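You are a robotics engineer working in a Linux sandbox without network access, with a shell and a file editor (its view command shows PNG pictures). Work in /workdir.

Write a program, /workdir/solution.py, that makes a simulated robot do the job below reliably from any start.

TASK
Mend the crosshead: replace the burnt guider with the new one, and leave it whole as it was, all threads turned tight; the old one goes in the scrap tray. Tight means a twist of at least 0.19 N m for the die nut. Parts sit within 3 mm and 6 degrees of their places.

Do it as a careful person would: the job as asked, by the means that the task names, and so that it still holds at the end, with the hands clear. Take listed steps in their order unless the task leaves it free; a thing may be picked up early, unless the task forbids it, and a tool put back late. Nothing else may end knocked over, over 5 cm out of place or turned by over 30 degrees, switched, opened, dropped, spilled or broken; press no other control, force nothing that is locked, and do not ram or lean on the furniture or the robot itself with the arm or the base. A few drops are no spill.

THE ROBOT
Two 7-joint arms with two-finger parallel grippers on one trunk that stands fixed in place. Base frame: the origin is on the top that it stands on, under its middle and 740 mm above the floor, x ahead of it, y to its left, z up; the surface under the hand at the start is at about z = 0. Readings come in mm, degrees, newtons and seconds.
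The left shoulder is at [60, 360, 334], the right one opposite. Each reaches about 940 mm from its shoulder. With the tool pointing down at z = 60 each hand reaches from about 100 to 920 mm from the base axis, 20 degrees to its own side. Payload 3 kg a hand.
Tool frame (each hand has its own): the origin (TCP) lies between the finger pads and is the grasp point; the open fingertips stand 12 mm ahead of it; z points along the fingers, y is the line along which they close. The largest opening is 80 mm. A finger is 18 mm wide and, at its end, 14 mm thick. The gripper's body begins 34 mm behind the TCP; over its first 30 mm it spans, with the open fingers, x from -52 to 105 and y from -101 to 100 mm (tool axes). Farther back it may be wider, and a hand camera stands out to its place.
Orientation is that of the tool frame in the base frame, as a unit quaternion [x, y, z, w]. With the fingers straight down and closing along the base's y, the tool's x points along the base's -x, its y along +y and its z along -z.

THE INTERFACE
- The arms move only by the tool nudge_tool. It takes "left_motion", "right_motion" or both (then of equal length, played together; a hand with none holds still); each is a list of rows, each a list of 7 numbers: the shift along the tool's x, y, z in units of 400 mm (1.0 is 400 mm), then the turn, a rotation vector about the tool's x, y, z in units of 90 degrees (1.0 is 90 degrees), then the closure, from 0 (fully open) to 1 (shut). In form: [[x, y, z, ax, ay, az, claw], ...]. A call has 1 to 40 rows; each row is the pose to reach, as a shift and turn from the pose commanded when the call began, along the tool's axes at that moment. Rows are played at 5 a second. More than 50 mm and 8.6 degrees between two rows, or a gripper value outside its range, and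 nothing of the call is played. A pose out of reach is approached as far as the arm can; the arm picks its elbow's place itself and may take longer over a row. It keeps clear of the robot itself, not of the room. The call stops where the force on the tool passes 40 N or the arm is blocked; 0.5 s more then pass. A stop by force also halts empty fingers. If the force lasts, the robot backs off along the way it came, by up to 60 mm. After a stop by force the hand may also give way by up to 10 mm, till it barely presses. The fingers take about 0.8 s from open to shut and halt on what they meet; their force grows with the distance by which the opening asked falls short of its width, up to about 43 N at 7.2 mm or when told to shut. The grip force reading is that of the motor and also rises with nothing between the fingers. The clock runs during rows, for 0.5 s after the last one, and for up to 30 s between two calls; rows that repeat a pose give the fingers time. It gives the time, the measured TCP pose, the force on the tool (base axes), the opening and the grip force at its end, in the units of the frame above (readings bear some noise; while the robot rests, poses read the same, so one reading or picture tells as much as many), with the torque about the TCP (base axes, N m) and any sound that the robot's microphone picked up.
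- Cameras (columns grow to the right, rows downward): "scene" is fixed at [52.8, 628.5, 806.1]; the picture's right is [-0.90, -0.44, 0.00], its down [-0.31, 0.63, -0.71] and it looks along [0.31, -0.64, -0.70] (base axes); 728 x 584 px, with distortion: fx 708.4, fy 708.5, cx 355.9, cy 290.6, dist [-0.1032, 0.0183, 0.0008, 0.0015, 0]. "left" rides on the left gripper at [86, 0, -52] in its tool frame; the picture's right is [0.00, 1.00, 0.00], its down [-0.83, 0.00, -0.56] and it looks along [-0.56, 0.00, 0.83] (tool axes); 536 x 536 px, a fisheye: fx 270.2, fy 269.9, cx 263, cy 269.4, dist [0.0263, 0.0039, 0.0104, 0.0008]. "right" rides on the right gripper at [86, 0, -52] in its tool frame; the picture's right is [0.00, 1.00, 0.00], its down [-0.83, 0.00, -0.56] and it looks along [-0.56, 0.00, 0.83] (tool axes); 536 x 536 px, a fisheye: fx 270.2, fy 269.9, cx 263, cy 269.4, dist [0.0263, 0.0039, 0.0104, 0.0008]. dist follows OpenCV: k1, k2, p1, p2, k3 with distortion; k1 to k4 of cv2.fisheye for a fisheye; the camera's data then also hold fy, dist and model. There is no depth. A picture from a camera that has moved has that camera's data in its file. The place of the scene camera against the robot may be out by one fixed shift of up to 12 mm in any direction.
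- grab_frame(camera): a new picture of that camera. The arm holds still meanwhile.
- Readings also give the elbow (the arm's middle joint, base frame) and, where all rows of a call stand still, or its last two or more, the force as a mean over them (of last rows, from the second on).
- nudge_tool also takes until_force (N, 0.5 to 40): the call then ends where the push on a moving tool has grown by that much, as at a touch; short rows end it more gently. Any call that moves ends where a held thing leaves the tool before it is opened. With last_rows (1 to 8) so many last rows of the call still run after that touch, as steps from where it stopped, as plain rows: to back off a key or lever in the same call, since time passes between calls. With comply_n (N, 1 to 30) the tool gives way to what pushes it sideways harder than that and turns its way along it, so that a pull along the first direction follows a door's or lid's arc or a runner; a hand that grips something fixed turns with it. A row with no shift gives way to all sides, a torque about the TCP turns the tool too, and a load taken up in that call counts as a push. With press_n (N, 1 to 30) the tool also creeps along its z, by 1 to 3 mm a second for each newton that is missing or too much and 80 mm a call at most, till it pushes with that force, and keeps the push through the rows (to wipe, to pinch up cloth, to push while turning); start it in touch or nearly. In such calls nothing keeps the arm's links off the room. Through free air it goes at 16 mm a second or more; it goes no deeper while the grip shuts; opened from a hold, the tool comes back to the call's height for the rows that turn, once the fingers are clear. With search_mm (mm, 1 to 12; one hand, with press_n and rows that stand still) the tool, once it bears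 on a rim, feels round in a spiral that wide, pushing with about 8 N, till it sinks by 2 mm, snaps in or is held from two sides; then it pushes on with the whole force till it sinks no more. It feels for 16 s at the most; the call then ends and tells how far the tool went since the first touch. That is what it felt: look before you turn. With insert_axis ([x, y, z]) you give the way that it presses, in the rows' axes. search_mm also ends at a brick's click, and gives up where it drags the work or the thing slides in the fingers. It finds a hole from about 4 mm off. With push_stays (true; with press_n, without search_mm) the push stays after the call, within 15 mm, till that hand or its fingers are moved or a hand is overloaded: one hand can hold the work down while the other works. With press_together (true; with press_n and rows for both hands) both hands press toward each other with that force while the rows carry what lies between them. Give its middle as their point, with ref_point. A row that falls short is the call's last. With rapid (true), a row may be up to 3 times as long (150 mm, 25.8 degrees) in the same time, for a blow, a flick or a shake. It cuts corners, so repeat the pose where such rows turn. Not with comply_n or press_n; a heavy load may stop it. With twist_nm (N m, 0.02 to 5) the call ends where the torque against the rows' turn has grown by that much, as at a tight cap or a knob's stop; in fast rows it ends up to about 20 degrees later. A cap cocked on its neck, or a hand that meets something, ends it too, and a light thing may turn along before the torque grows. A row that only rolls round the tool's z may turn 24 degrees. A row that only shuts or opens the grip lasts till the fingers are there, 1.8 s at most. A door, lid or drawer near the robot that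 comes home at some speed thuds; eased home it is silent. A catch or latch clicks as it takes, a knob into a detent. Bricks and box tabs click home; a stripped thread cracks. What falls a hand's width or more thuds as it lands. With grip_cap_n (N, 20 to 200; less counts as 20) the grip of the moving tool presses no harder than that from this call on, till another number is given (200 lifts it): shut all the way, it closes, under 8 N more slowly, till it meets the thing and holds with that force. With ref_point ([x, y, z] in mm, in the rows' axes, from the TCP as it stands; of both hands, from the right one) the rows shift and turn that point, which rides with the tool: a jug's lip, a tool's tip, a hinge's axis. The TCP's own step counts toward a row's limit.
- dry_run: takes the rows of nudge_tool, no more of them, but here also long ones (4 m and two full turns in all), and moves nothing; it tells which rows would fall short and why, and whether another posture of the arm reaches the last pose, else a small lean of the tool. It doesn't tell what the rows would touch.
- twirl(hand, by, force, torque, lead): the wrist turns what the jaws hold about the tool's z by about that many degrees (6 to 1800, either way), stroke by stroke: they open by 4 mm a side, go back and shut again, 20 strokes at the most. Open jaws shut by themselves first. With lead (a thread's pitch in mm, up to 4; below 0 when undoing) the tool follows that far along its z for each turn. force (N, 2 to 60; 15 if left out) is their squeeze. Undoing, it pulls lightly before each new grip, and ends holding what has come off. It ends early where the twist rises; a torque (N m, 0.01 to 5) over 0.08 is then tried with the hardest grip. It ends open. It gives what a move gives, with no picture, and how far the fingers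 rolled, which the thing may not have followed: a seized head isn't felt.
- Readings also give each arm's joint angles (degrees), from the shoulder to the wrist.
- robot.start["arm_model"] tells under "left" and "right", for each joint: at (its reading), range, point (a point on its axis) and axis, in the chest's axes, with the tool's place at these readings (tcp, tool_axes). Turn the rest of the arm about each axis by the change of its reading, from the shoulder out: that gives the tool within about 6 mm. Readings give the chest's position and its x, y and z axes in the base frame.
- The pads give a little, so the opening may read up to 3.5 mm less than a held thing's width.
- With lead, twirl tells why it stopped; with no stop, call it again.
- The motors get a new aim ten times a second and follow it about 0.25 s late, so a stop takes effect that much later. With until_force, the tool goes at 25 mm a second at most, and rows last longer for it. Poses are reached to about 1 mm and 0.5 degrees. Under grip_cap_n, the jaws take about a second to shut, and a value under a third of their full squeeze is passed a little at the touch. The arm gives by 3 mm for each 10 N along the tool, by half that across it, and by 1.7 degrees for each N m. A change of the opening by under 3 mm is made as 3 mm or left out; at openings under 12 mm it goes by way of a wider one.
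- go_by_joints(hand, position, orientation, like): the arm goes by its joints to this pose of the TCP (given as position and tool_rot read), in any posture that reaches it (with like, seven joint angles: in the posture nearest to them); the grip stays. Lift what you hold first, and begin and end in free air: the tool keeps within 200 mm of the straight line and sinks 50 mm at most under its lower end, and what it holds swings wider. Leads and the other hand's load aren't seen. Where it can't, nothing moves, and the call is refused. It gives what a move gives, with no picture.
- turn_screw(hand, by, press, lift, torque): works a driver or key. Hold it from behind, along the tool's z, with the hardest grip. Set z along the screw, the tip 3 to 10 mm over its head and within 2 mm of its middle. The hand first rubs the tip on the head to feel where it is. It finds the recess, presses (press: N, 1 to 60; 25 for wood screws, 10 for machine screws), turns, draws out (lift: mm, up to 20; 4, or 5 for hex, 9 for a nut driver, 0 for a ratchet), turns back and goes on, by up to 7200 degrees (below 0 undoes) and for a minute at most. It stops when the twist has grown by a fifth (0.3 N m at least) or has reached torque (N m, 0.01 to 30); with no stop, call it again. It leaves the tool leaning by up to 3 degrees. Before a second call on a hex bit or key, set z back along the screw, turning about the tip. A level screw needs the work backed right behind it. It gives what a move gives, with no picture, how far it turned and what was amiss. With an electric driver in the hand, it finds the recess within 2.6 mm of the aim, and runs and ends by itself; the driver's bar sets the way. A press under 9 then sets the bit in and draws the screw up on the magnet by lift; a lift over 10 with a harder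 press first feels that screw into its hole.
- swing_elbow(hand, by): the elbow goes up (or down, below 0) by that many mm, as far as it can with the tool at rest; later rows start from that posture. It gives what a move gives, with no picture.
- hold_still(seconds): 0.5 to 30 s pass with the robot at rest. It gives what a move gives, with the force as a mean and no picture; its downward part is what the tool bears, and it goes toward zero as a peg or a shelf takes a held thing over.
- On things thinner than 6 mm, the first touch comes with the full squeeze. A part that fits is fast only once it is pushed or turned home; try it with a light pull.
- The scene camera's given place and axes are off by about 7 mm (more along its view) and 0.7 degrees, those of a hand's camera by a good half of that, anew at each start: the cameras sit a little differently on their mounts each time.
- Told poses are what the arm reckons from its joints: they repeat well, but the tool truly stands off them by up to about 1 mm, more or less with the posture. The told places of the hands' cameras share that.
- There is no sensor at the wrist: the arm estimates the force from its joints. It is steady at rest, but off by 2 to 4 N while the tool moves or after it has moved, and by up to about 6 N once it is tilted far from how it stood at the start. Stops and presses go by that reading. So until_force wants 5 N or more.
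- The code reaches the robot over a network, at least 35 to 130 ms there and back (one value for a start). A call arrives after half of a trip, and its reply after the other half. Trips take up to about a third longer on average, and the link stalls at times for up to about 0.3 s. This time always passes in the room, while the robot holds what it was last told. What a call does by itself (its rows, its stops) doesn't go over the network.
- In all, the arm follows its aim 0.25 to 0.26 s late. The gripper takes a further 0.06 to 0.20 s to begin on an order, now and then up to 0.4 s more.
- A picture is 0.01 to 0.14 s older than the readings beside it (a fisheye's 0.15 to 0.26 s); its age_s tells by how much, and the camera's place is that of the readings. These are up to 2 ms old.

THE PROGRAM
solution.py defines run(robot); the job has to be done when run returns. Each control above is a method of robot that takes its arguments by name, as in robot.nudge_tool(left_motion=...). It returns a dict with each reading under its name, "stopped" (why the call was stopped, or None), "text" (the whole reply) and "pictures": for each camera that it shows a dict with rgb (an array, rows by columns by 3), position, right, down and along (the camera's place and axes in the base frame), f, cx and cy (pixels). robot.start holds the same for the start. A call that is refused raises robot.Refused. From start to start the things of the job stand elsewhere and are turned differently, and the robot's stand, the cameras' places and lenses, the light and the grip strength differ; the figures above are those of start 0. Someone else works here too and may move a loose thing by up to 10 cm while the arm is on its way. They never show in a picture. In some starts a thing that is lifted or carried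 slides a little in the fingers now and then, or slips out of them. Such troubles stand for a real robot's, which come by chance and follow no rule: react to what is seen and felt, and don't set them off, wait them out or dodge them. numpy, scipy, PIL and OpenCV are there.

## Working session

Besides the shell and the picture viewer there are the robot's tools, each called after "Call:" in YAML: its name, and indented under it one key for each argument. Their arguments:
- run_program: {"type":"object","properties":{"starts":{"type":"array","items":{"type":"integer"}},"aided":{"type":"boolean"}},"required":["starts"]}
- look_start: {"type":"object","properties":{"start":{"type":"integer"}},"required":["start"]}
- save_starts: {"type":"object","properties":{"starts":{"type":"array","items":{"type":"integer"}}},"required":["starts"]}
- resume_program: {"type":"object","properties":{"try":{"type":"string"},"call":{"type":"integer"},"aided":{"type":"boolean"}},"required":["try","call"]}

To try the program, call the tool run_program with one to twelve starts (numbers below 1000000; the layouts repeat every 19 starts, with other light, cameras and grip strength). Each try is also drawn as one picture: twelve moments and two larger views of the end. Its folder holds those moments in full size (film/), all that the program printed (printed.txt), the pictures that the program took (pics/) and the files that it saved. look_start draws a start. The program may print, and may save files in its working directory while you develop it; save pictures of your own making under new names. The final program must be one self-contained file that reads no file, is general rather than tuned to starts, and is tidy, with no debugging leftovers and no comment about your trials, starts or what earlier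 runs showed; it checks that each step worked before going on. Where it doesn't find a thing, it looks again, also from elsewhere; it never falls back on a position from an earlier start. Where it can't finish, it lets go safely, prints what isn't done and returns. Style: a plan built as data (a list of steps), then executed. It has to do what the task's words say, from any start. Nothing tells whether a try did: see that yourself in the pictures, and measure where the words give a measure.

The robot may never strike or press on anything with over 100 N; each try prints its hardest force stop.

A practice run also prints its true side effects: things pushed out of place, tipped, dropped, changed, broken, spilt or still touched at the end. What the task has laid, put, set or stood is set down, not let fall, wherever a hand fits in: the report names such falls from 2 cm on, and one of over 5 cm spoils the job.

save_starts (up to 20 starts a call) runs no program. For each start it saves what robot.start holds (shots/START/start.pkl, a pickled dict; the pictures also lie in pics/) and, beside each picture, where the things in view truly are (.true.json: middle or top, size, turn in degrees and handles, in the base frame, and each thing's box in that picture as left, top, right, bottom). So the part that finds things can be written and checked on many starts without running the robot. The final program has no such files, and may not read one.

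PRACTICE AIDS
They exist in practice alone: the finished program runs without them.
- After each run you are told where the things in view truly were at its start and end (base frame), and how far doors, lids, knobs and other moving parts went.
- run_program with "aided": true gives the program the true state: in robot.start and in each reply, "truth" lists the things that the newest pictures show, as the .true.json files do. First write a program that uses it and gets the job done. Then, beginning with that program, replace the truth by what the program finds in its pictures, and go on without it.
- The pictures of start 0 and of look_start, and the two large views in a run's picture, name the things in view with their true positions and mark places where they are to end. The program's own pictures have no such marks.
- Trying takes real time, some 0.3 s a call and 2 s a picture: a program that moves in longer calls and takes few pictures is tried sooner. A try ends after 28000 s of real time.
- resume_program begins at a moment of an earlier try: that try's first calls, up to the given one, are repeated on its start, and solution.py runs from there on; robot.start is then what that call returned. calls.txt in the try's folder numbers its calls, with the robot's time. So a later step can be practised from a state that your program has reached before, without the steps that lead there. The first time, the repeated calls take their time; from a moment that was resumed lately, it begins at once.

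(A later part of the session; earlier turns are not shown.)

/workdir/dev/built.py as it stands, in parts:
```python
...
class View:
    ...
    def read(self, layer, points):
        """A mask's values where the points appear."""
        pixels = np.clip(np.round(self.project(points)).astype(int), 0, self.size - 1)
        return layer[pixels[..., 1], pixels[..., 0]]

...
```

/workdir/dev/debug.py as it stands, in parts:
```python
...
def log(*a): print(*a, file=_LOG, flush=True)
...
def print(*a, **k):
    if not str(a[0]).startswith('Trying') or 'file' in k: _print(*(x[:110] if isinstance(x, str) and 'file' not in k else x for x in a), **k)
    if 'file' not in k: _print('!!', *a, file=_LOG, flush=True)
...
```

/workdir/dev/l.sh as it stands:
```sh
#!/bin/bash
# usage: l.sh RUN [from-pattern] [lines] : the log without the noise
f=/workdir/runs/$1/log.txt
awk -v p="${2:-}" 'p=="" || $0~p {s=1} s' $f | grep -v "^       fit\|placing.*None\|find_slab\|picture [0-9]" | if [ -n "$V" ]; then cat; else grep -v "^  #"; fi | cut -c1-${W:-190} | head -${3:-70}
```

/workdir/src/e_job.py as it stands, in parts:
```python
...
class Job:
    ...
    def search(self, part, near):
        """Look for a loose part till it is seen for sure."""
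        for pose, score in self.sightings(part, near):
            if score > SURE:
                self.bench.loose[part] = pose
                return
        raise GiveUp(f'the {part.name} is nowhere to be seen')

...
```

```bash
cd /workdir && cat src/c_bench.py src/d_hand.py
```

```text
# ----------------------------------------------------------------------------------------------- bench

@dataclass
class Solid:
    """Room that is taken: a box with rounded upright edges. A plain one is told from the parts by its colour."""
    pose: Pose
    half: tuple
    top: float
    rounding: float = 0.0
    plain: bool = False

    @classmethod
    def of(cls, part, pose):
        return cls(pose, (0, 0), part.shape.height, part.shape.radius)

    def distance(self, points):
        own = self.pose.to_own(points)
        aside = np.linalg.norm(np.maximum(abs(own[..., :2]) - self.half, 0), axis=-1) - self.rounding
        return np.maximum(aside, np.maximum(own[..., 2] - self.top, -own[..., 2]))

    def covers(self, eye, points, margin):
        """Which points lie behind it for this eye."""
        x, y = np.add(self.half, self.rounding)
        heights = self.pose.to_base(grid((-x, x), (-y, y), (0, self.top)))[:, 2]
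        covered = np.zeros(len(points), bool)
        low, high = max(heights.min(), 0), min(heights.max(), eye[2])
        for level in np.linspace(low, high, int(np.clip((high - low) / 6, 3, 20))):
            share = np.minimum((level - points[:, 2:]) / np.maximum(eye[2] - points[:, 2:], 1), 1)
            covered |= (share[:, 0] >= 0) & (self.distance(points + share * (eye - points)) <= margin)
        return covered


class Bench:
    """What stands where."""

    def __init__(self):
        self.head = self.tray = self.holder = self.leaflet = None
        self.fitted = [BURNT, CARRIER, DIE, RING, NUT]
        self.loose = {}         # part: its pose
        self.missing = {}       # part: the point near which it was last
        self.nut_tight = True
        self.berth = BERTHS[0]

    def seat(self, part):
        return self.head.shifted(UP * (NUT_TIGHT if part is NUT and self.nut_tight else part.seat))

    def upright(self):
        """The leaflet, if there is one, with the room behind it."""
        if not self.leaflet:
            return []
        leaning = replace(self.leaflet, pitch=LEAFLET_LEAN).moved(LEAFLET_DEPTH / 2, 0)
        return [Solid(leaning, (LEAFLET_DEPTH / 2, LEAFLET_WIDTH / 2 + self.berth), LEAFLET_HEIGHT / leaning.axis[2])]

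    def furniture(self):
        """All but the crosshead and the parts."""
        solids = [Solid(Pose(np.array([*at, 0.0])), (0, 0), top, radius) for at, radius, top in ROBOT_FEET]
        if self.tray:
            x, y = TRAY.half
            solids.append(Solid(self.tray, (x, y), TRAY_FLOOR, plain=True))
            for side in (-1, 1):
                solids.append(Solid(self.tray.moved(side * (x - 2), 0), (2, y), TRAY.top, plain=True))
                solids.append(Solid(self.tray.moved(0, side * (y - 2)), (x, 2), TRAY.top, plain=True))
        if self.holder:
            solids.append(Solid(self.holder, HOLDER.half, HOLDER.top))
        return solids + self.upright()

    def fixture(self):
        """The crosshead's flange, terminal box, body, stub, plate and bolts."""
        head = self.head
        return [Solid(head.moved(44, 0, 15), (44, 28), 60), Solid(head.moved(0, 54, 25), (20, 14), 37),
                Solid(head, (0, 0), 72, 42), Solid(head, (0, 0), STUB_TOP, 21),
                Solid(head, PLATE.half, PLATE.top, plain=True),
                *(Solid(head.moved(*bolt), (0, 0), 18, 8) for bolt in BOLTS)]

    def parts(self, without=()):
        places = {part: self.seat(part) for part in self.fitted} | self.loose
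        return [Solid.of(part, pose) for part, pose in places.items() if part not in without]

    def solids(self, without=()):
        return self.furniture() + self.fixture() + self.parts(without)

    def stack_top(self):
        return max([STUB_TOP] + [self.seat(part).at[2] + part.shape.height for part in self.fitted])

    def over_head(self, at):
        return np.linalg.norm((at - self.head.at)[:2]) < 35

    def clear_level(self, at):
        """A height from which the hand can come down on a loose part here."""
        return self.stack_top() + 45 if self.over_head(at) else SAFE_LEVEL + 1

    def ground(self, at):
        """The height at which a thing rests here."""
        for pose, slab, top in ((self.tray, TRAY, TRAY_FLOOR), (self.holder, HOLDER, HOLDER.top),
                                (self.head, PLATE, PLATE.top)):
            if pose and (abs(pose.to_own(at)[:2]) < slab.half).all():
                return top
        return 0.0


def behind(solids, margin=0.5):
    """The test, for fit_shape, whether points lie behind any of these solids."""
    return lambda view, points: np.any([solid.covers(view.eye, points, margin) for solid in solids] or False, axis=0)


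def clearance(solids, points):
    """The least distance of the points from the solids and from the bench."""
    return min([points[..., 2].min(), *(solid.distance(points).min() for solid in solids)])


def settle(views, shape, guess, hidden=None, middle=0.0, turns=True, spread=5):
    """Fit a resting thing: it may shift on its ground and turn about the point `middle` of its own z."""
    def place(values):
        turned = replace(guess, yaw=guess.yaw + values[2])
        return turned.shifted([*values[:2], 0] + middle * (guess.axis - turned.axis))

    return fit_shape(views, shape, place, (spread, spread, 10 if turns else 0.01), hidden, (8, 6, 4, 3, 2, 1.5))


def best_first(rated):
    return sorted(rated, key=lambda entry: -entry[1])


class Finder:
    """Looks for one loose part in pictures. Its results are a pose and how sure that is, from 0 to 1."""
    SECTORS = 8

    def __init__(self, part, bench, views):
        self.part, self.bench, self.views = part, bench, views
        self.solids = bench.solids(without=[part])
        self.hidden = behind(self.solids)

    def foreign(self, view):
        """The pixels whose colour the part cannot have."""
        colours = view.colours
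        return ~colours['brass'] if self.part.brass else colours['mat'] | colours['blue'] | colours['red']

    def seeds(self, view):
        """Every third pixel of the patches that the known things do not account for."""
        square = np.ones((5, 5), np.uint8)
        patches = cv2.dilate(cv2.erode((~self.foreign(view)).astype(np.uint8), square), square, iterations=2)
        seeds = 3 * np.argwhere(patches[::3, ::3])[:, ::-1]
        points = view.on_level(seeds, 0)
        keep = (abs(points[:, :2] - WORK_MIDDLE) < WORK_EXTENT).all(1) & ~view.blind(points)
        for solid in self.solids:
            if not solid.plain:
                keep[keep] = ~solid.covers(view.eye, points[keep], 2)
        return seeds[keep]

    def guesses(self, view):
        """Resting poses of the part, each with the share of its outline that meets an edge of the picture."""
        shape, edge_maps, all_seeds = self.part.shape, view.edge_maps(self.SECTORS), self.seeds(view)
        inverted = [(0, 180)] if shape.flat_top and not self.part.reversible else []
        attitudes = [(0, 0), *inverted, *((yaw, 90) for yaw in range(0, 360, 12))]
        cells = all_seeds // 45 @ [1, 100]
        for cell in np.unique(cells):
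            seeds = all_seeds[cells == cell]
            for yaw, pitch in attitudes if len(seeds) > 3 else ():
                height = shape.radius if pitch == 90 else shape.height / 2
                height += self.bench.ground(view.on_level(seeds.mean(0), height))
                middles = view.on_level(seeds, height)
                pose = self.part.posed(middles.mean(0), yaw, pitch)
                points, tangents = (column[::3] for column in shape.edges(pose.to_own(view.eye)))
                points, shifts = pose.to_base(points), middles - middles.mean(0)
                across, down = (view.project(points + tangents @ pose.axes.T) - view.project(points)).T
                sectors = np.round(np.arctan2(-across, down) / np.pi * self.SECTORS).astype(int) % self.SECTORS
                scores = view.read(edge_maps, points + shifts[:, None])[:, np.arange(len(points)), sectors].mean(1)
                yield pose.shifted(shifts[scores.argmax()]), scores.max()

    def mistaken(self, view, pose, inside):
        """Whether the picture shows a lookalike: the new guider for the burnt one, or the nut the other way round."""
        def shade(radius, z):
            points = pose.to_base(circle(radius, z, 48)[0])
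            upper = points[:, 2] > points[:, 2].mean() + radius / 2
            return view.read(view.image, points[upper] if pose.lies else points).mean()

        def groove(z):
            beside = z + (NUT.shape.height / 2 - z) / 10
            return min(shade(NUT.shape.radius, z + by) for by in (-1, 0, 1)) / shade(NUT.shape.radius, beside)

        if self.part is NUT and pose.lies:
            return groove(NUT.shape.height - NUT_GROOVE) < 0.95 * groove(NUT_GROOVE)
        if self.part is NUT and pose.axis[2] > 0:
            return shade(17, NUT.shape.height) < 0.5 * shade(23, NUT.shape.height)
        return self.part is BURNT and view.colours['brass'][inside].mean() > 0.6

    def fill(self, view, pose):
        """How well the colours within the part's silhouette suit it, from 0 to 1. Brass mirrors what is around it."""
        corners = cv2.convexHull(view.project(pose.to_base(self.part.shape.hull)).astype(np.float32))
        inside = cv2.fillConvexPoly(np.zeros(view.size[::-1], np.uint8), np.round(corners).astype(np.int32), 1) > 0
        if not inside.any() or self.mistaken(view, pose, inside):
            return 0.0
        return min(np.mean(~self.foreign(view)[inside]) / (0.33 if self.part.brass else 0.6), 1)

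    def rate(self, view, pose):
        """How clearly one picture shows the part in this pose."""
        shape = self.part.shape
        outline = pose.to_base(shape.edges(pose.to_own(view.eye))[0])
        shown = 1 - np.mean(view.blind(outline) | self.hidden(view, outline))
        fit = fit_shape([view], shape, lambda values: pose.shifted([*values, 0]), (0.7, 0.7), self.hidden, (2, 1.5))
        return fit.match * min(shown / 0.6, 1) * self.fill(view, pose)

    def rated(self, pose):
        return pose, np.mean(sorted(self.rate(view, pose) for view in self.views)[-3:])

    def refine(self, guess):
        shape = self.part.shape
        return self.rated(settle(self.views, shape, guess, self.hidden, shape.height / 2, guess.pitch % 180).pose)

    def propped(self, guess):
        """Like refine, for a part that leans on something, at any height and slant."""
        def place(values):
            return part.posed(part.middle(guess) + values[:3], guess.yaw + values[3], guess.pitch + values[4])

        part = self.part
        pose = fit_shape(self.views, part.shape, place, (5, 5, 6, 10 if guess.lies else 40, 12), self.hidden,
                         (12, 10, 8, 6, 4, 3, 2, 1.5)).pose
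        hull = pose.to_base(part.shape.hull)
        on_bench = hull[:, 2].min() > -4 and min(solid.distance(hull).min() for solid in self.solids) < 12
        sunk = self.bench.over_head(pose.at) and part.middle(pose)[2] < part.middle(self.bench.seat(part))[2] - 2
        return self.rated(pose) if on_bench and not sunk else (pose, 0.0)

    def slanted(self, pose):
        """First guesses for a part that is propped up about here."""
        middle = self.part.middle(pose)
        if pose.lies:
            return [self.part.posed(middle + UP * 3 + along * pose.axis, pose.yaw, 90 + slant)
                    for along, slant in grid((-4, 4), (-18, 18))]
        return [self.part.posed(middle + UP * 4, yaw, pose.pitch + 15) for yaw in range(0, 360, 90)]

    def near(self, guess):
        """The part about where it is expected, unless it clearly lies the other way round."""
        found, *swapped = map(self.refine, self.part.both_ways(guess))
        return next((other for other in swapped if other[1] > found[1] + 0.06), found)

    def anywhere(self):
        """The part at rest on the bench, unless it clearly leans on something there or on the crosshead."""
        part = self.part
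        rough = [pose for pose, _ in best_first(entry for view in self.views for entry in self.guesses(view))]
        lying = [way for pose in rough if pose.lies for way in part.both_ways(pose)]
        resting = best_first(map(self.refine, [pose for pose in rough if not pose.lies][:6] + lying[:20]))
        if resting and resting[0][1] > 0.72:
            return resting[0]
        places = []
        for pose, _ in resting:
            if not any(pose.lies == other.lies and np.linalg.norm(pose.at - other.at) < 8 for other in places):
                places += part.both_ways(pose)
        guesses = [guess for pose in places[:4] for guess in self.slanted(pose)]
        guesses += [Pose(self.bench.seat(part).at + UP * rise, yaw, slant)
                    for rise, slant in ((3, 15), (11, 15), (11, 35)) for yaw in range(0, 360, 60)]
        propped = [(pose, score - 0.06) for pose, score in map(self.propped, guesses)]
        return best_first(resting + propped)[0]


def find_slab(views, slab, colour, hidden, former, **where):
    """The pose of the tray or the holder and how sure that is, from 0 to 1."""
    def bounds_colour(view, pose):
        outline, margin = slab.edges(pose.to_own(view.eye))[0], np.append(5 / slab.half, 0)
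        within, beyond = (view.read(view.colours[colour], pose.to_base(outline + side * outline * margin))
                          for side in (-1, 1))
        return np.mean(within & ~beyond)

    rough, likeness = find_patch(views, colour, 0.7 * slab.top, 2 * slab.half, **where)
    guesses = [rough, replace(rough, yaw=rough.yaw + 90)]
    if former and np.linalg.norm(former.at - rough.at) < 30:
        guesses.append(former)
    fit = max((settle(views, slab, guess, hidden, spread=10) for guess in guesses),
              key=lambda fit: fit.match * sum(bounds_colour(view, fit.pose) for view in views))
    return fit.pose, np.sqrt(likeness * fit.match)


def fit_head(views, guess, mount):
    """Fit the whole crosshead together with a correction of the camera's mount, from several first guesses."""
    def place(values):
        return Pose(guess.at + [*values[:2], 0], guess.yaw + values[2])

    spread = (8, 8, 3, 3, 3, 3, 0.5, 0.5, 0.5)
    fits = [fit_shape(views, WHOLE_HEAD, place, spread, reaches=(12, 10, 8, 6, 4, 3, 2, 1.5), mount=mount,
                      start=[x, y] + [0] * 7) for x, y in ((0, 0), (5, 5), (-5, 5), (5, -5), (-5, -5))]
    best = max(fits, key=lambda fit: fit.match)
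    return best, mount + best.values[-6:]


def fit_load(view, part, held, firm):
    """Fit a part in the fingers: at the height where it was gripped if firm, else slid or swung in any way."""
    pivot, (radii, heights) = held.to_own(np.zeros(3)), part.shape.corners.T
    widest = heights[radii > part.shape.radius - 0.5]

    def place(values):
        swung = Pose(np.zeros(3), 0, held.pitch + values[3])
        return swung.shifted(values[:3] - swung.to_base(pivot))

    def between_pads(fit):
        axis = place(fit.values).to_base(np.outer(np.linspace(widest.min(), widest.max(), 20), UP))
        return (abs(axis + UP) < [10, 10, 12]).all(1).any()

    starts = [np.zeros(4)] if firm else grid([0], [0], (7, 0, -7, -14, -21, -28), (0, -18, 18))
    spread = (2, 0.4, 0.15, 0.15 + abs(held.pitch) / 30) if firm else (4, 0.4, 12, 10)
    best = max((fit_shape([view], part.shape, lambda values: view.hand.carrying(place(values)), spread,
                          reaches=(10, 7, 5, 3, 2, 1.5), start=start) for start in starts),
               key=lambda fit: fit.match * between_pads(fit))
    return replace(best, pose=place(best.values))


# ------------------------------------------------------------------------------------------------ hand

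FLIP = np.diag([-1.0, 1.0, -1.0])
WIDE_OPEN = 80.0
SAG = 20                # how far a load may slide down in the fingers unnoticed
HUB = (300.0, -80.0)    # a point in front of the robot where the right hand can turn freely
EASY_JOINTS = [28, -37, 25, 139, 15, 78, -50]   # with the elbow on this side the hand gets closest to its shoulder
HOUSING = np.vstack([*(grid((-half, 0, half), np.linspace(-102, 102, 15), [z])
                       for z, half in ((34, 20), (60, 25), (85, 29), (110, 32))),
                     grid((30, 52), (-19, 0, 19), (43, 62, 80)),
                     grid((-113, -95, -76), (-22, 0, 22), (44, 62, 80)), grid([-53], (-10, 10), [75]),
                     grid((-20, 20), [-95], (130, 155)), *(circle(60, z, 12)[0] for z in (110, 155, 200, 250))])
WRIST = np.vstack([grid((40, 138), (-130, -70, 0, 55), (155, 200, 245)) @ turn('z', swing) for swing in (-30, 0, 30)])


def fingers(opening):
    """Points on the fingers, in the hand's frame."""
    points = grid((-9, 0, 9), (0, 0.5, 1), (-12, -4, 4, 12, 20, 34))
    points[:, 1] = opening / 2 + points[:, 1] * np.interp(points[:, 2], (0, 20), (15, 27))
    return np.vstack([points, points * [1, -1, 1]])


def between(start, end, step, turn_step=8.0):
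    """Evenly spaced poses after start, up to end."""
    yaw, pitch = end.yaw - start.yaw, end.pitch - start.pitch
    count = int(max(np.linalg.norm(end.at - start.at) / step, np.hypot(yaw, pitch) / turn_step)) + 1
    return [Pose(start.at + share * (end.at - start.at), start.yaw + share * yaw, start.pitch + share * pitch)
            for share in np.arange(1, count + 1) / count]


def at_height(pose, z):
    return pose.shifted(UP * (z - pose.at[2]))


class Hand:
    """One arm with its gripper and its camera."""

    def __init__(self, robot, side):
        self.robot, self.side, self.reading = robot, side, robot.start
        self.shoulder = np.array([60.0, 360.0 if side == 'left' else -360.0])
        self.opening = WIDE_OPEN
        self.mount = np.zeros(6)
        self.part = self.held = None        # what the fingers hold, and its pose in the hand's frame
        self.gripped = 0.0                  # how wide it was when they closed on it
        self.cracked = False

    def sensed(self, name):
        return np.array(self.reading[f'{self.side}_{name}'])

    def bearing(self, at):
        return np.degrees(np.arctan2(*(at[:2] - self.shoulder)[::-1]))

    def easy_yaw(self, at):
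        """The heading that leaves the wrist in the middle of its range there."""
        return self.bearing(at) + 45

    def cramped(self, pose):
        """Whether the wrist would be so close to the shoulder that the arm can hardly move there."""
        return np.linalg.norm(pose.to_base(UP * 210)[:2] - self.shoulder) < 275

    @property
    def tool_axes(self):
        return Rotation.from_quat(self.sensed('tool_rot')).as_matrix()

    @property
    def pose(self):
        """The measured pose; its yaw counts on beyond a half turn, as the wrist does."""
        at, axes = self.sensed('position'), self.tool_axes @ FLIP
        yaw, pitch = np.degrees(np.arctan2([-axes[0, 1], -axes[2, 0]], [axes[1, 1], axes[2, 2]]))
        wrist = self.bearing(at) - self.sensed('joint angles')[6]
        return Pose(at, wrist + (yaw - wrist + 180) % 360 - 180, pitch)

    def wrist(self, pose):
        """Points on the wrist for this pose. It juts out toward the elbow, wherever that has swung, and to the left."""
        x, y, _ = pose.to_own([*self.shoulder, 640.0])
        return pose.to_base(WRIST @ turn('z', np.degrees(np.arctan2(y, x))).T)

    def cargo(self, pose):
        """Points on what the hand holds, for this pose."""
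        return pose.carrying(self.held).to_base(self.part.shape.hull) if self.part else np.zeros((0, 3))

    def body(self, pose):
        """Points on the whole hand and on what it holds, for this pose."""
        opening = max(self.opening, self.sensed('grip_width'))
        return np.vstack([pose.to_base(HOUSING), pose.to_base(fingers(opening)), self.cargo(pose)])

    def holding(self, place, yaw):
        """The hand's pose, with this heading, that gives the held part this middle and this pitch."""
        pose = Pose(np.zeros(3), yaw, place.pitch - self.held.pitch)
        return pose.shifted(place.at - pose.to_base(self.part.middle(self.held)))

    def load(self):
        """The room that the held part takes."""
        return [Solid.of(self.part, self.pose.carrying(self.held))] if self.part else []

    def row(self, shift=(0, 0, 0), twist=(0, 0, 0)):
        return [float(value) for value in (*np.divide(shift, 400), *np.divide(twist, 90), 1 - self.opening / WIDE_OPEN)]

    def rows(self, poses):
        at, axes = self.sensed('position'), self.tool_axes
        rows, last = [], np.zeros(3)
        for pose in poses:
            twist = Rotation.from_matrix(axes.T @ pose.axes @ FLIP).as_rotvec(degrees=True)
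            if np.linalg.norm(twist - last) > 180:
                twist *= 1 - 360 / np.linalg.norm(twist)
            rows.append(self.row((pose.at - at) @ axes, twist))
            last = twist
        return rows

    def order(self, control, **arguments):
        """Have the robot move, and tell why it stopped, if it did."""
        try:
            self.reading = control(**arguments)
        except self.robot.Refused as refusal:
            raise Trouble(f'a move was refused: {refusal}') from refusal
        self.cracked |= 'crack' in self.reading['text']
        stopped = self.reading['stopped']
        if self.part and ('left the tool' in (stopped or '') or self.sensed('grip_width') < self.gripped - 6):
            raise Dropped(f'the {self.part.name} has slipped from the fingers')
        return stopped

    def play(self, rows, **options):
        return self.order(self.robot.nudge_tool, **{f'{self.side}_motion': rows}, **options)

    def move(self, *waypoints, step=40, **options):
        """Go along straight lines. With until_force, tell whether a touch ended the move."""
        poses = []
        for start, end in zip([self.pose, *waypoints], waypoints):
            if end is waypoints[-1] or len(between(start, end, 1, 1)) > 1:
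                poses += between(start, end, step) + [end]
        for first in range(0, len(poses), 40):
            stretch = poses[first:first + 40]
            stopped = self.play(self.rows(stretch), **options)
            if stopped and 'until_force' in options:
                return True
            if stopped:
                raise Trouble(f'the arm was stopped: {stopped}')
            if 'out of reach' in self.reading['text'] and np.linalg.norm(self.pose.at - stretch[-1].at) > 3:
                raise Unreachable('the arm falls short of its aim')
        return False

    def align(self, pose):
        """Go to a pose nearby and make sure that the arm has reached it."""
        for _ in range(3):
            self.move(pose, step=20)
            if np.linalg.norm(self.pose.at - pose.at) < 1.2:
                return
        if np.linalg.norm(self.pose.at - pose.at) > 2.5:
            raise Unreachable('the arm falls short of its aim')

    def feel_down(self, pose):
        """Go down to just below a pose, ever more slowly, and stop at a touch; tell how far above the pose that is."""
        for height, step in ((SAG + 4, 25), (3, 3), (-3, 1)):
            aim = pose.shifted(UP * height)
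            if self.pose.at[2] > aim.at[2] + 1 and self.move(aim, step=step, until_force=7):
                break
        return self.pose.at[2] - pose.at[2]

    def roll(self, by, rise=0.0, turn_step=22, **options):
        """Turn about the tool's own axis, anticlockwise as seen from above, and rise along it."""
        count = int(np.ceil(abs(by) / turn_step))
        return self.play([self.row(-UP * rise * share, -UP * by * share) for share in np.arange(1, count + 1) / count],
                         **options)

    @property
    def contorted(self):
        return abs(self.sensed('joint angles')[2]) > 55

    def unwind(self):
        """Rise high over everything and bring the arm back into an easy posture."""
        self.play(self.rows(between(self.pose, at_height(self.pose, 420), 40)))
        goal = Pose(np.array([*HUB, 420.0]), self.easy_yaw(np.array(HUB)))
        self.order(self.robot.go_by_joints, hand=self.side, position=list(goal.at), like=EASY_JOINTS,
                   orientation=list(Rotation.from_matrix(goal.axes @ FLIP).as_quat()))

    def open_to(self, opening, **options):
        if opening:
            self.part = self.held = None
        self.opening = min(opening, WIDE_OPEN)
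        self.play([self.row()], **options)
        for _ in range(3):
            before = self.sensed('grip_width')
            if abs(before - self.opening) < 2 or (not opening and self.sensed('finger_force') > 12):
                break
            self.play([self.row()])

    def shut_on(self, width, **options):
        self.open_to(0, **options)
        self.gripped = self.sensed('grip_width')
        if abs(self.gripped - width + 0.5) > 3.5:
            raise Trouble('the fingers have not closed on the part')

    def can_reach(self, *waypoints):
        poses = []
        for start, end in zip([self.pose, *waypoints], waypoints):
            poses += between(start, end, 1000, 60)
        try:
            return 'fall short' not in self.robot.dry_run(**{f'{self.side}_motion': self.rows(poses)})['text']
        except self.robot.Refused:
            return False

    def look(self):
        picture = self.robot.grab_frame(camera=self.side)['pictures'][self.side]
        return View(picture, self.pose, float(self.sensed('grip_width')), self.mount)
```

```bash
cd /workdir && W=200 dev/l.sh 056_start791 "has slipped" 200 | tail -50; grep -n "step 8" runs/056_start791/log.txt
```

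```text
>> take  burnt guider
    choose_grasp  burnt guider P([256.  200.4  74. ] y-0 p0.0) -> G(P([256.  200.4 106. ] y120 p0.0) o46 held P([  0.   0. -32.] y0 p0.0))
    sight_head   -> P([256.1 200.5   0. ] y-0 p0.0)
    height_on_head  burnt guider  -> -0.03
    sight_head   -> P([256.1 200.5   0. ] y-0 p0.0)
      T burnt guider [257, 201, 124] y-90 t2
    placing  P([340.1 -28.1  29. ] y0 p0.0) False -> P([340.1 -28.1  36. ] y60 p0.0)
      T burnt guider [340, -28, 134] y-150 t1
    fit_load  burnt guider P([  0.   0. -32.] y0 p0.0) True -> Fit([ 1.7 -0.4 -0.  -0. ] m0.55)
    fit_load  burnt guider P([  0.   0. -32.] y0 p0.0) False -> Fit([ 1.7 -0.4 -0.3 -0.9] m0.59)
      T burnt guider [339, -30, 133] y-151 t1
      T burnt guider [339, -31, 52] y-151 t1
      T burnt guider [339, -31, 32] y-151 t1
      T burnt guider [339, -30, 29] y-150 t1
    near burnt guider P([339.9 -29.    4. ] y60 p0.0) -> P([338.5 -28.9   4. ] y60 p0.0) 0.87
==== step 7 fit the new guider (after call 181, t 380.0)
>> take  new guider
    choose_grasp  new guider P([186.8 153.3   0. ] y0 p0.0) -> G(P([186.8 153.3  32. ] y60 p0.0) o46 held P([  0.   0. -32.] y0 p0.0))
    near new guider P([186.8 153.3   0. ] y0 p0.0) -> P([186.4 152.8   0. ] y0 p0.0) 0.64
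      T new guider [186, 153, 105] y48 t0
>> insert  new guider
    placing  P([256.  200.4  99. ] y0 p0.0) -> P([256.  200.4 106. ] y120 p0.0)
      T new guider [256, 201, 134] y108 t0
    fit_load  new guider P([  0.   0. -32.] y0 p0.0) True -> Fit([ 1.7 -0.8 -0.  -0. ] m0.70)
    fit_load  new guider P([  0.   0. -32.] y0 p0.0) False -> Fit([ 2.1 -1.  -1.2 -2.4] m0.83)
    sight_head   -> P([256.  200.3   0. ] y-0 p0.0)
      T new guider [255, 198, 123] y108 t0
      T new guider [255, 200, 102] y108 t0
      T new guider [255, 200, 99] y109 t1
    sight_head   -> P([256.  200.6   0. ] y-0 p0.0)
    height_on_head  new guider  -> -0.51
==== step 8 fit the die carrier (after call 202, t 407.1)
>> take  die carrier
    choose_grasp  die carrier P([ 367.1 -130.8   36. ] y-0 p180.0) -> G(P([ 367.1 -130.8   18. ] y90 p-15.0) o66 held P([ 4.7  0.  17.4] y0 p-165.0))
    near die carrier P([ 367.1 -130.8   36. ] y-0 p180.0) -> P([ 367.3 -132.    36. ] y-0 p180.0) 0.53
      T die carrier [367, -132, 100] y18 t180
>> insert  die carrier
>> park 
    choose_grasp  die carrier P([114.4 119.   19. ] y330 p90.0)  -> G(P([142.3 102.9  19. ] y-36 p30.0) o71 held P([-27.7  -0.  -16. ] y0 p60.0))
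    placing  P([130.  110.   25.5] y0 p-120.0) -120.00 -> P([130.  110.   25.5] y150 p45.0)
      T die carrier [149, 94, 18] y90 t180
!! Trying again: the die carrier has slipped from the fingers.
>> recover  the die carrier has slipped from the fingers
>> unload 
>> retrieve  die carrier
>> search  die carrier [130.1 111.1 107.5]
   dry runs short: 111
!! While stopping: the arm falls short of its aim.
!! Stopped: the die carrier is nowhere to be seen. Not done: fit the die carrier; fit the die; fit the pressure ring; put on the die nut; tighten the die nut; withdraw.
!! cpu 171 calls 331 pics 33
357:==== step 8 fit the die carrier (after call 202, t 407.1)
```

```bash
cd /workdir && V=1 W=260 dev/l.sh 056_start791 "step 8" 70
```

```text
==== step 8 fit the die carrier (after call 202, t 407.1)
>> take  die carrier
    choose_grasp  die carrier P([ 367.1 -130.8   36. ] y-0 p180.0) -> G(P([ 367.1 -130.8   18. ] y90 p-15.0) o66 held P([ 4.7  0.  17.4] y0 p-165.0))
  #205 r t413.3 n12  p[367.2, -131.4, 96.9] y90 p-14.6 F[0.1, 0.8, 0.4] Mz-0.1 w66.0 f0.0 q[58, 3, -16, 158, 58, 13, -104]  
    near die carrier P([ 367.1 -130.8   36. ] y-0 p180.0) -> P([ 367.3 -132.    36. ] y-0 p180.0) 0.53
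  #207 r t414.5 n2  p[367.3, -131.3, 96.9] y90 p-14.9 F[0.4, 0.8, 0.3] Mz-0.1 w66.0 f0.0 q[58, 3, -16, 158, 59, 14, -105]  
  #208 r t418.4 n3 {'until_force': 8} p[367.2, -131.7, 17.6] y90 p-15.0 F[-1.2, 0.9, 0.3] Mz-0.05 w66.0 f0.1 q[60, 22, -15, 148, 93, 16, -136]  
  #209 r t420.1 n1 {'grip_cap_n': 200} p[367.0, -131.7, 17.6] y90 p-15.0 F[-1.8, 0.7, 0.2] Mz-0.02 w37.7 f27.1 q[60, 22, -15, 148, 93, 16, -136]  
  #210 r t421.6 n5  p[367.2, -132.0, 99.5] y90 p-15.0 F[0.0, 1.2, -1.9] Mz0.04 w37.7 f27.0 q[62, 3, -21, 159, 57, 14, -104]  
      T die carrier [367, -132, 100] y18 t180
>> insert  die carrier
>> park 
    choose_grasp  die carrier P([114.4 119.   19. ] y330 p90.0)  -> G(P([142.3 102.9  19. ] y-36 p30.0) o71 held P([-27.7  -0.  -16. ] y0 p60.0))
    placing  P([130.  110.   25.5] y0 p-120.0) -120.00 -> P([130.  110.   25.5] y150 p45.0)
  #214 r t428.8 n17  p[130.1, 111.1, 107.5] y150 p44.8 F[0.3, -0.7, -0.1] Mz-0.06 w14.0 f0.0 q[76, 25, 17, 122, -45, 71, -24] stopped in row 16 (right hand): the held thing left the tool; the commanded pose is now the measured one 
      T die carrier [149, 94, 18] y90 t180
!! Trying again: the die carrier has slipped from the fingers.
>> recover  the die carrier has slipped from the fingers
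>> unload 
  #215 r t430.1 n4  p[130.2, 111.1, 107.4] y150 p44.8 F[0.3, -0.6, 0.0] Mz-0.06 w0.0 f21.2 q[76, 25, 17, 122, -45, 71, -24]  
  #216 r t431.3 n1  p[130.2, 111.1, 107.4] y150 p44.8 F[0.1, -0.6, 0.0] Mz-0.04 w14.0 f0.0 q[76, 25, 17, 122, -45, 71, -24]  
  #217 r t432.2 n2  p[130.2, 111.1, 107.4] y150 p44.8 F[0.3, -0.7, 0.0] Mz-0.06 w14.0 f0.0 q[76, 25, 17, 122, -45, 71, -24]  
>> retrieve  die carrier
>> search  die carrier [130.1 111.1 107.5]
   dry runs short: 111
  #329 r t447.6 n1  p[130.2, 111.1, 107.4] y150 p44.8 F[0.4, -0.6, 0.0] Mz-0.06 w28.1 f0.0 q[76, 25, 17, 122, -45, 71, -24]  
  #330 r t448.5 n2  p[130.2, 111.1, 107.4] y150 p44.8 F[0.2, -0.7, 0.0] Mz-0.06 w28.1 f0.0 q[76, 25, 17, 122, -45, 71, -24]  
  #331 r t449.5 n7  p[130.0, 111.1, 161.3] y150 p44.8 F[0.7, -0.3, 0.3] Mz0.02 w28.1 f0.0 q[72, 19, 22, 123, -43, 76, -28]  ['right hand out of reach, approached as far as the arm can: row 2 (row 2: the arm would meet the other arm; short by 20.0 mm and 0.0 de
!! While stopping: the arm falls short of its aim.
!! Stopped: the die carrier is nowhere to be seen. Not done: fit the die carrier; fit the die; fit the pressure ring; put on the die nut; tighten the die nut; withdraw.
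!! cpu 171 calls 331 pics 33
```

```bash
cd /workdir && W=200 dev/l.sh 056_start788 "FORCED DROP die carrier" 50; W=170 dev/l.sh 056_start795 "FORCED DROP pressure ring row 1 in" 90
```

```text
!! FORCED DROP die carrier row 13 in ['insert', 'travel']
      T die carrier [271, 532, 19] y-112 t90
!! Trying again: the die carrier has slipped from the fingers.
>> recover  the die carrier has slipped from the fingers
>> unload 
>> retrieve  die carrier
    sight_head   -> P([254.9 200.4   0. ] y-0 p0.0)
    height_on_head  die carrier  -> None
>> search  die carrier [294.1 208.9 195.1]
    anywhere die carrier -> P([110.1  79.4  23. ] y95 p90.0) 0.33
    anywhere die carrier -> P([ 81.8 133.1  23. ] y81 p90.0) 0.37
    anywhere die carrier -> P([ 90.4 137.7  23. ] y88 p90.0) 0.42
    anywhere die carrier -> P([255.7 197.7  95.4] y-26 p2.4) 0.37
    anywhere die carrier -> P([255.  197.   86.2] y26 p3.4) 0.43
    anywhere die carrier -> P([256.1 195.5  91.8] y85 p13.5) 0.44
    anywhere die carrier -> P([255.7 187.3  91.2] y94 p39.2) 0.44
    anywhere die carrier -> P([ 61.4 153.1  23. ] y372 p90.0) 0.23
    anywhere die carrier -> P([254.3 202.3  94.7] y177 p34.6) 0.22
!! Stopped: the die carrier is nowhere to be seen. Not done: fit the die carrier; fit the die; fit the pressure ring; put on the die nut; tighten the die nut; withdraw.
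!! cpu 504 calls 252 pics 46
!! FORCED DROP pressure ring row 1 in ['insert']
      T pressure ring [255, 50, 139] y-89 t0
!! Trying again: the pressure ring has slipped from the fingers.
>> recover  the pressure ring has slipped from the fingers
>> unload 
      T crosshead die [130, -26, 117] y-72 t0; pressure ring [130, -25, 125] y-71 t0
      T crosshead die [130, -25, 17] y-72 t0; pressure ring [130, -25, 26] y-71 t0
>> retrieve  pressure ring
>> search  pressure ring [130. -25.   0.]
    anywhere pressure ring -> P([ 235.6 -123.    19. ] y180 p90.0) 0.55
>> take  pressure ring
    choose_grasp  pressure ring P([ 235.6 -123.    19. ] y180 p90.0) -> None
>> make_room  pressure ring
    choose_grasp  pressure ring P([ 235.6 -123.    19. ] y180 p90.0) -> None
    choose_grasp  pressure ring P([ 235.6 -123.    19. ] y180 p90.0) -> None
    choose_grasp  pressure ring P([ 235.6 -123.    19. ] y180 p90.0) -> None
>> make_room  pressure ring
    choose_grasp  pressure ring P([ 235.6 -123.    19. ] y180 p90.0) -> None
    choose_grasp  pressure ring P([ 235.6 -123.    19. ] y180 p90.0) -> None
    choose_grasp  pressure ring P([ 235.6 -123.    19. ] y180 p90.0) -> None
>> make_room  pressure ring
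    choose_grasp  pressure ring P([ 235.6 -123.    19. ] y180 p90.0) -> None
    choose_grasp  pressure ring P([ 235.6 -123.    19. ] y180 p90.0) -> None
!! Trying again: the pressure ring cannot be gripped where it seems to be.
>> recover  the pressure ring cannot be gripped where it seems to be
>> retrieve  pressure ring
>> search  pressure ring [ 235.6 -123.    19. ]
    anywhere pressure ring -> P([126.4 -23.3  19. ] y170 p90.0) 0.48
>> take  pressure ring
    choose_grasp  pressure ring P([126.4 -23.3  19. ] y170 p90.0) -> G(P([130.1 -23.9  19. ] y-10 p30.0) o66 held P([-12.8   0.   -7.4] y0 p60.0))
    near pressure ring P([126.4 -23.3  19. ] y170 p90.0) -> P([124.5 -23.6  19. ] y165 p90.0) 0.31
!! Trying again: the pressure ring is not where it was.
>> recover  the pressure ring is not where it was
>> retrieve  pressure ring
>> search  pressure ring [126.4 -23.3  19. ]
    anywhere pressure ring -> P([ 235.7 -124.2   19. ] y179 p90.0) 0.56
>> take  pressure ring
    choose_grasp  pressure ring P([ 235.7 -124.2   19. ] y179 p90.0) -> None
>> make_room  pressure ring
    choose_grasp  pressure ring P([ 235.7 -124.2   19. ] y179 p90.0) -> None
    choose_grasp  pressure ring P([ 235.7 -124.2   19. ] y179 p90.0) -> None
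    choose_grasp  pressure ring P([ 235.7 -124.2   19. ] y179 p90.0) -> None
>> make_room  pressure ring
    choose_grasp  pressure ring P([ 235.7 -124.2   19. ] y179 p90.0) -> None
    choose_grasp  pressure ring P([ 235.7 -124.2   19. ] y179 p90.0) -> None
    choose_grasp  pressure ring P([ 235.7 -124.2   19. ] y179 p90.0) -> None
>> make_room  pressure ring
    choose_grasp  pressure ring P([ 235.7 -124.2   19. ] y179 p90.0) -> None
    choose_grasp  pressure ring P([ 235.7 -124.2   19. ] y179 p90.0) -> None
!! Trying again: the pressure ring cannot be gripped where it seems to be.
>> recover  the pressure ring cannot be gripped where it seems to be
>> retrieve  pressure ring
>> search  pressure ring [ 235.7 -124.2   19. ]
    anywhere pressure ring -> P([126.6 -22.6  19. ] y506 p90.0) 0.47
    anywhere pressure ring -> P([126.4 -23.   19. ] y142 p90.0) 0.53
>> take  pressure ring
    choose_grasp  pressure ring P([126.4 -23.   19. ] y142 p90.0) -> G(P([122.1 -19.6  19. ] y142 p0.0) o66 held P([-5.5 -0.   0. ] y0 p90.0))
    near pressure ring P([126.4 -23.   19. ] y142 p90.0) -> P([127.7 -23.3  19. ] y138 p90.0) 0.29
!! Trying again: the pressure ring is not where it was.
>> recover  the pressure ring is not where it was
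>> retrieve  pressure ring
>> search  pressure ring [126.4 -23.   19. ]
    anywhere pressure ring -> P([ 235.4 -132.4   19. ] y180 p90.0) 0.53
>> take  pressure ring
    choose_grasp  pressure ring P([ 235.4 -132.4   19. ] y180 p90.0) -> None
>> make_room  pressure ring
    choose_grasp  pressure ring P([ 235.4 -132.4   19. ] y180 p90.0) -> None
    choose_grasp  pressure ring P([ 235.4 -132.4   19. ] y180 p90.0) -> None
    choose_grasp  pressure ring P([ 235.4 -132.4   19. ] y180 p90.0) -> None
>> make_room  pressure ring
    choose_grasp  pressure ring P([ 235.4 -132.4   19. ] y180 p90.0) -> None
    choose_grasp  pressure ring P([ 235.4 -132.4   19. ] y180 p90.0) -> None
    choose_grasp  pressure ring P([ 235.4 -132.4   19. ] y180 p90.0) -> None
>> make_room  pressure ring
    choose_grasp  pressure ring P([ 235.4 -132.4   19. ] y180 p90.0) -> None
    choose_grasp  pressure ring P([ 235.4 -132.4   19. ] y180 p90.0) -> None
!! Trying again: the pressure ring cannot be gripped where it seems to be.
>> recover  the pressure ring cannot be gripped where it seems to be
>> retrieve  pressure ring
>> search  pressure ring [ 235.4 -132.4   19. ]
    anywhere pressure ring -> P([126.5 -22.2  19. ] y146 p90.0) 0.47
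    anywhere pressure ring -> P([126.  -22.9  19. ] y530 p90.0) 0.54
>> take  pressure ring
    choose_grasp  pressure ring P([126.  -22.9  19. ] y530 p90.0) -> G(P([120.6 -21.9  19. ] y170 p0.0) o66 held P([-5.5  0.   0. ] y0 p90.0))
    near pressure ring P([126.  -22.9  19. ] y530 p90.0) -> P([127.9 -24.5  19. ] y525 p90.0) 0.35
!! Trying again: the pressure ring is not where it was.
>> recover  the pressure ring is not where it was
>> retrieve  pressure ring
>> search  pressure ring [126.  -22.9  19. ]
    anywhere pressure ring -> P([ 224.8 -130.3   19. ] y360 p90.0) 0.54
```

```bash
cd /workdir && cat dev/build.py dev/sub.py; grep -n "step 11\|FORCED DROP pressure ring row 1 in" -A3 runs/056_start795/log.txt | cut -c1-220 | head -30; grep -n "step 10" runs/056_start795/log.txt; grep -n "WORK_MIDDLE\|ROBOT_FEET\|SAFE_LEVEL =" src/*.py | head; grep -h -B1 "held thing left" runs/0*/log.txt | grep "held thing left" | cut -c1-110 | wc -l
```

```text
# usage: build.py [final | until=N | resume=run_dir:step]
import sys, glob
src = ''.join(open(f).read() for f in sorted(glob.glob('/workdir/src/*.py')))
args = dict((a.split('=') + [1])[:2] for a in sys.argv[1:])
if 'final' not in args:
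    res = None
    DROP = dict(zip(('die nut', 'pressure ring', 'crosshead die', 'die carrier', 'burnt guider', 'new guider'), map(float, args['drop'].split(',')))) if 'drop' in args else None
    if 'resume' in args:
        d, k = args['resume'].split(':'); res = (int(k), open(f'/workdir/runs/{d}/state{k}.pkl', 'rb').read())
        print([l for l in open(f'/workdir/runs/{d}/log.txt') if l.startswith(f'==== step {k} ')])
    src += open('/workdir/dev/debug.py').read() + f"RESUME = {res!r}\nUNTIL = {int(args.get('until', 0))}\nDROP = {DROP!r}\nSEED = {int(args.get('seed', 0))}\nMAXDROPS = {int(args.get('max', 2))}\n"
compile(src, 'solution.py', 'exec')
open('/workdir/solution.py', 'w').write(src)
def sub(p, old, new, n=1):
    s = open('/workdir/' + p).read(); assert s.count(old) >= 1 and (n == 0 or s.count(old) == n), (s.count(old), old); open('/workdir/' + p, 'w').write(s.replace(old, new))
def block(p, start, end, new):
    s = open('/workdir/' + p).read(); i = s.index(start); j = s.index(end, i + 1); open('/workdir/' + p, 'w').write(s[:i] + new + s[j:])
447:!! FORCED DROP pressure ring row 1 in ['insert']
448-  #295 r t533.5 n4  p[254.9, 50.4, 157.4] y105 p-0.1 F[0.0, -1.6, -0.2] Mz0.1 w14.8 f44.1 q[55, 2, 9, 146, 0, 31, -39]  
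449-      T pressure ring [255, 50, 139] y-89 t0
450-!! Trying again: the pressure ring has slipped from the fingers.
425:==== step 10 fit the pressure ring (after call 280, t 512.8)
src/a_shapes.py:238:ROBOT_FEET = [((30, 360), 115, 30), ((30, -360), 115, 30), ((50, 360), 85, 330), ((50, -360), 85, 330),
src/a_shapes.py:240:WORK_MIDDLE, WORK_EXTENT = (350, 0), (330, 440)
src/a_shapes.py:241:SAFE_LEVEL = 80         # nothing loose on the bench is as tall as this
src/c_bench.py:58:        solids = [Solid(Pose(np.array([*at, 0.0])), (0, 0), top, radius) for at, radius, top in ROBOT_FEET]
src/c_bench.py:146:        keep = (abs(points[:, :2] - WORK_MIDDLE) < WORK_EXTENT).all(1) & ~view.blind(points)
52
```

```bash
cd /workdir && python - <<'E'
import glob,re
# natural slips: where they came
for f in sorted(glob.glob('runs/0*/log.txt')):
    L=open(f).read().split('\n'); ctx=''
    for i,l in enumerate(L):
        if l.startswith('>>'): ctx=l[3:30]
        if 'held thing left' in l and not any('FORCED' in x for x in L[max(0,i-2):i]):
            m=re.search(r'#(\d+) . t\S+ (n\d+) (\{.*?\})? ?p(\[.*?\]) .* (w\S+).*stopped in (row \d+)',l)
            print(f[5:18],ctx,m and m.groups())
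E
```

```text
013_start39/l take  die nut ('54', 'n9', None, '[205.2, 149.4, 211.8]', 'w5.7', 'row 9')
017_start74/l take  new guider ('89', 'n5', None, '[202.0, 115.2, 102.4]', 'w0.0', 'row 4')
020_start84/l take  burnt guider ('82', 'n15', None, '[328.5, -81.6, 154.8]', 'w0.0', 'row 8')
021_start100/ take  new guider ('96', 'n5', None, '[301.4, 36.9, 112.8]', 'w0.0', 'row 5')
021_start101/ park  ('50', 'n22', None, '[376.6, 185.1, 235.0]', 'w15.0', 'row 15')
021_start107/ take  die nut ('47', 'n5', None, '[255.9, 199.1, 206.0]', 'w9.4', 'row 5')
021_start109/ park  ('66', 'n17', None, '[357.2, 40.6, 185.3]', 'w0.0', 'row 6')
021_start110/ insert  die nut ('152', 'n12', None, '[254.9, 1.4, 218.2]', 'w0.0', 'row 12')
023_start109/ park  ('79', 'n9', None, '[339.3, 17.5, 97.8]', 'w0.0', 'row 6')
024_start109/ park  ('11', 'n22', None, '[326.1, 34.0, 135.1]', 'w0.0', 'row 6')
024_start109/ take  die carrier ('34', 'n5', None, '[199.3, -111.4, 100.1]', 'w23.9', 'row 5')
025_start109/ insert  crosshead die ('153', 'n30', None, '[383.5, -341.4, 184.5]', 'w0.0', 'row 6')
031_start109/ take  die nut ('47', 'n6', None, '[305.3, 150.0, 206.3]', 'w0.0', 'row 6')
031_start109/ take  pressure ring ('92', 'n3', None, '[304.7, 149.6, 168.3]', 'w0.0', 'row 3')
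032_start101/ park  ('50', 'n25', None, '[400.0, 201.3, 134.4]', 'w1.9', 'row 24')
032_start129/ park  ('68', 'n18', None, '[400.2, 100.2, 105.2]', 'w0.0', 'row 17')
032_start129/ take  new guider ('158', 'n5', None, '[146.0, -116.0, 114.6]', 'w0.0', 'row 5')
032_start129/ insert  crosshead die ('225', 'n18', None, '[401.0, 201.3, 178.6]', 'w0.0', 'row 4')
032_start84/l take  pressure ring ('192', 'n5', None, '[340.9, 219.3, 92.8]', 'w0.0', 'row 5')
034_start115/ take  new guider ('138', 'n5', None, '[312.5, 85.7, 97.1]', 'w0.0', 'row 5')
034_start115/ take  die carrier ('201', 'n5', None, '[504.8, -280.6, 111.7]', 'w0.0', 'row 5')
036_start190/ take  pressure ring ('237', 'n5', None, '[445.8, 78.7, 82.5]', 'w13.3', 'row 4')
036_start190/ take  die nut ('280', 'n5', None, '[145.9, 2.7, 131.0]', 'w0.0', 'row 5')
036_start194/ park  ('112', 'n4', "{'until_force': 7}", '[312.2, 153.8, 38.2]', 'w0.0', 'row 4')
036_start194/ take  crosshead die ('251', 'n5', None, '[443.6, 67.6, 103.1]', 'w0.0', 'row 5')
036_start199/ take  die nut ('222', 'n5', None, '[310.1, -71.5, 130.3]', 'w0.0', 'row 5')
036_start201/ insert  pressure ring ('318', 'n16', None, '[402.5, 159.0, 194.7]', 'w0.0', 'row 9')
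037_start203/ take  die carrier ('163', 'n5', None, '[294.7, 185.8, 113.6]', 'w0.0', 'row 5')
037_start203/ take  crosshead die ('207', 'n5', None, '[415.7, 81.0, 96.4]', 'w0.0', 'row 4')
037_start203/ insert  pressure ring ('291', 'n13', None, '[290.9, 163.7, 186.0]', 'w0.0', 'row 4')
037_start203/ take  pressure ring ('316', 'n5', None, '[290.4, 163.7, 83.9]', 'w0.0', 'row 4')
037_start220/ take  die carrier ('129', 'n5', None, '[305.1, 100.8, 164.6]', 'w0.0', 'row 5')
040_start414/ take  die carrier ('103', 'n5', None, '[254.6, -1.0, 160.4]', 'w0.0', 'row 4')
045_start581/ insert  new guider ('152', 'n2', "{'press_n': 10, 'search_mm': 3}", '[295.8, 99.5, 126.7]', 'w0.0', 'row 2')
045_start583/ take  pressure ring ('231', 'n5', None, '[340.3, 258.6, 94.6]', 'w19.5', 'row 5')
045_start585/ take  crosshead die ('238', 'n5', None, '[129.9, 64.4, 103.8]', 'w0.0', 'row 5')
048_start589/ take  burnt guider ('121', 'n3', None, '[304.1, 149.0, 132.4]', 'w5.6', 'row 3')
048_start589/ insert  crosshead die ('200', 'n14', None, '[443.9, 197.5, 184.4]', 'w0.0', 'row 5')
048_start591/ take  burnt guider ('122', 'n17', None, '[255.8, 149.2, 155.1]', 'w0.0', 'row 2')
048_start594/ park  ('70', 'n20', None, '[301.0, 142.7, 195.3]', 'w0.0', 'row 4')
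048_start601/ park  ('68', 'n17', None, '[255.0, 199.7, 195.2]', 'w24.6', 'row 3')
048_start601/ take  die nut ('287', 'n5', None, '[414.9, 215.1, 131.2]', 'w21.6', 'row 5')
048_start601/ insert  die nut ('403', 'n28', None, '[389.1, -217.0, 235.0]', 'w7.4', 'row 7')
054_start775/ take  pressure ring ('67', 'n3', None, '[256.6, -1.1, 170.2]', 'w0.0', 'row 3')
054_start775/ park  ('122', 'n14', None, '[385.6, -84.7, 112.1]', 'w0.0', 'row 14')
054_start775/ take  burnt guider ('165', 'n24', None, '[305.5, -178.9, 156.2]', 'w0.0', 'row 16')
054_start779/ take  new guider ('140', 'n5', None, '[219.8, 128.4, 114.2]', 'w0.0', 'row 5')
054_start779/ insert  die nut ('250', 'n18', None, '[145.9, 4.7, 223.3]', 'w0.5', 'row 5')
054_start783/ park  ('77', 'n8', "{'until_force': 7}", '[311.0, 155.2, 24.1]', 'w0.0', 'row 7')
056_start784/ take  burnt guider ('153', 'n3', None, '[304.7, 150.9, 135.8]', 'w0.0', 'row 3')
056_start784/ take  new guider ('186', 'n5', None, '[299.6, 36.9, 105.6]', 'w0.0', 'row 4')
056_start791/ park  ('214', 'n17', None, '[130.1, 111.1, 107.5]', 'w14.0', 'row 16')
```

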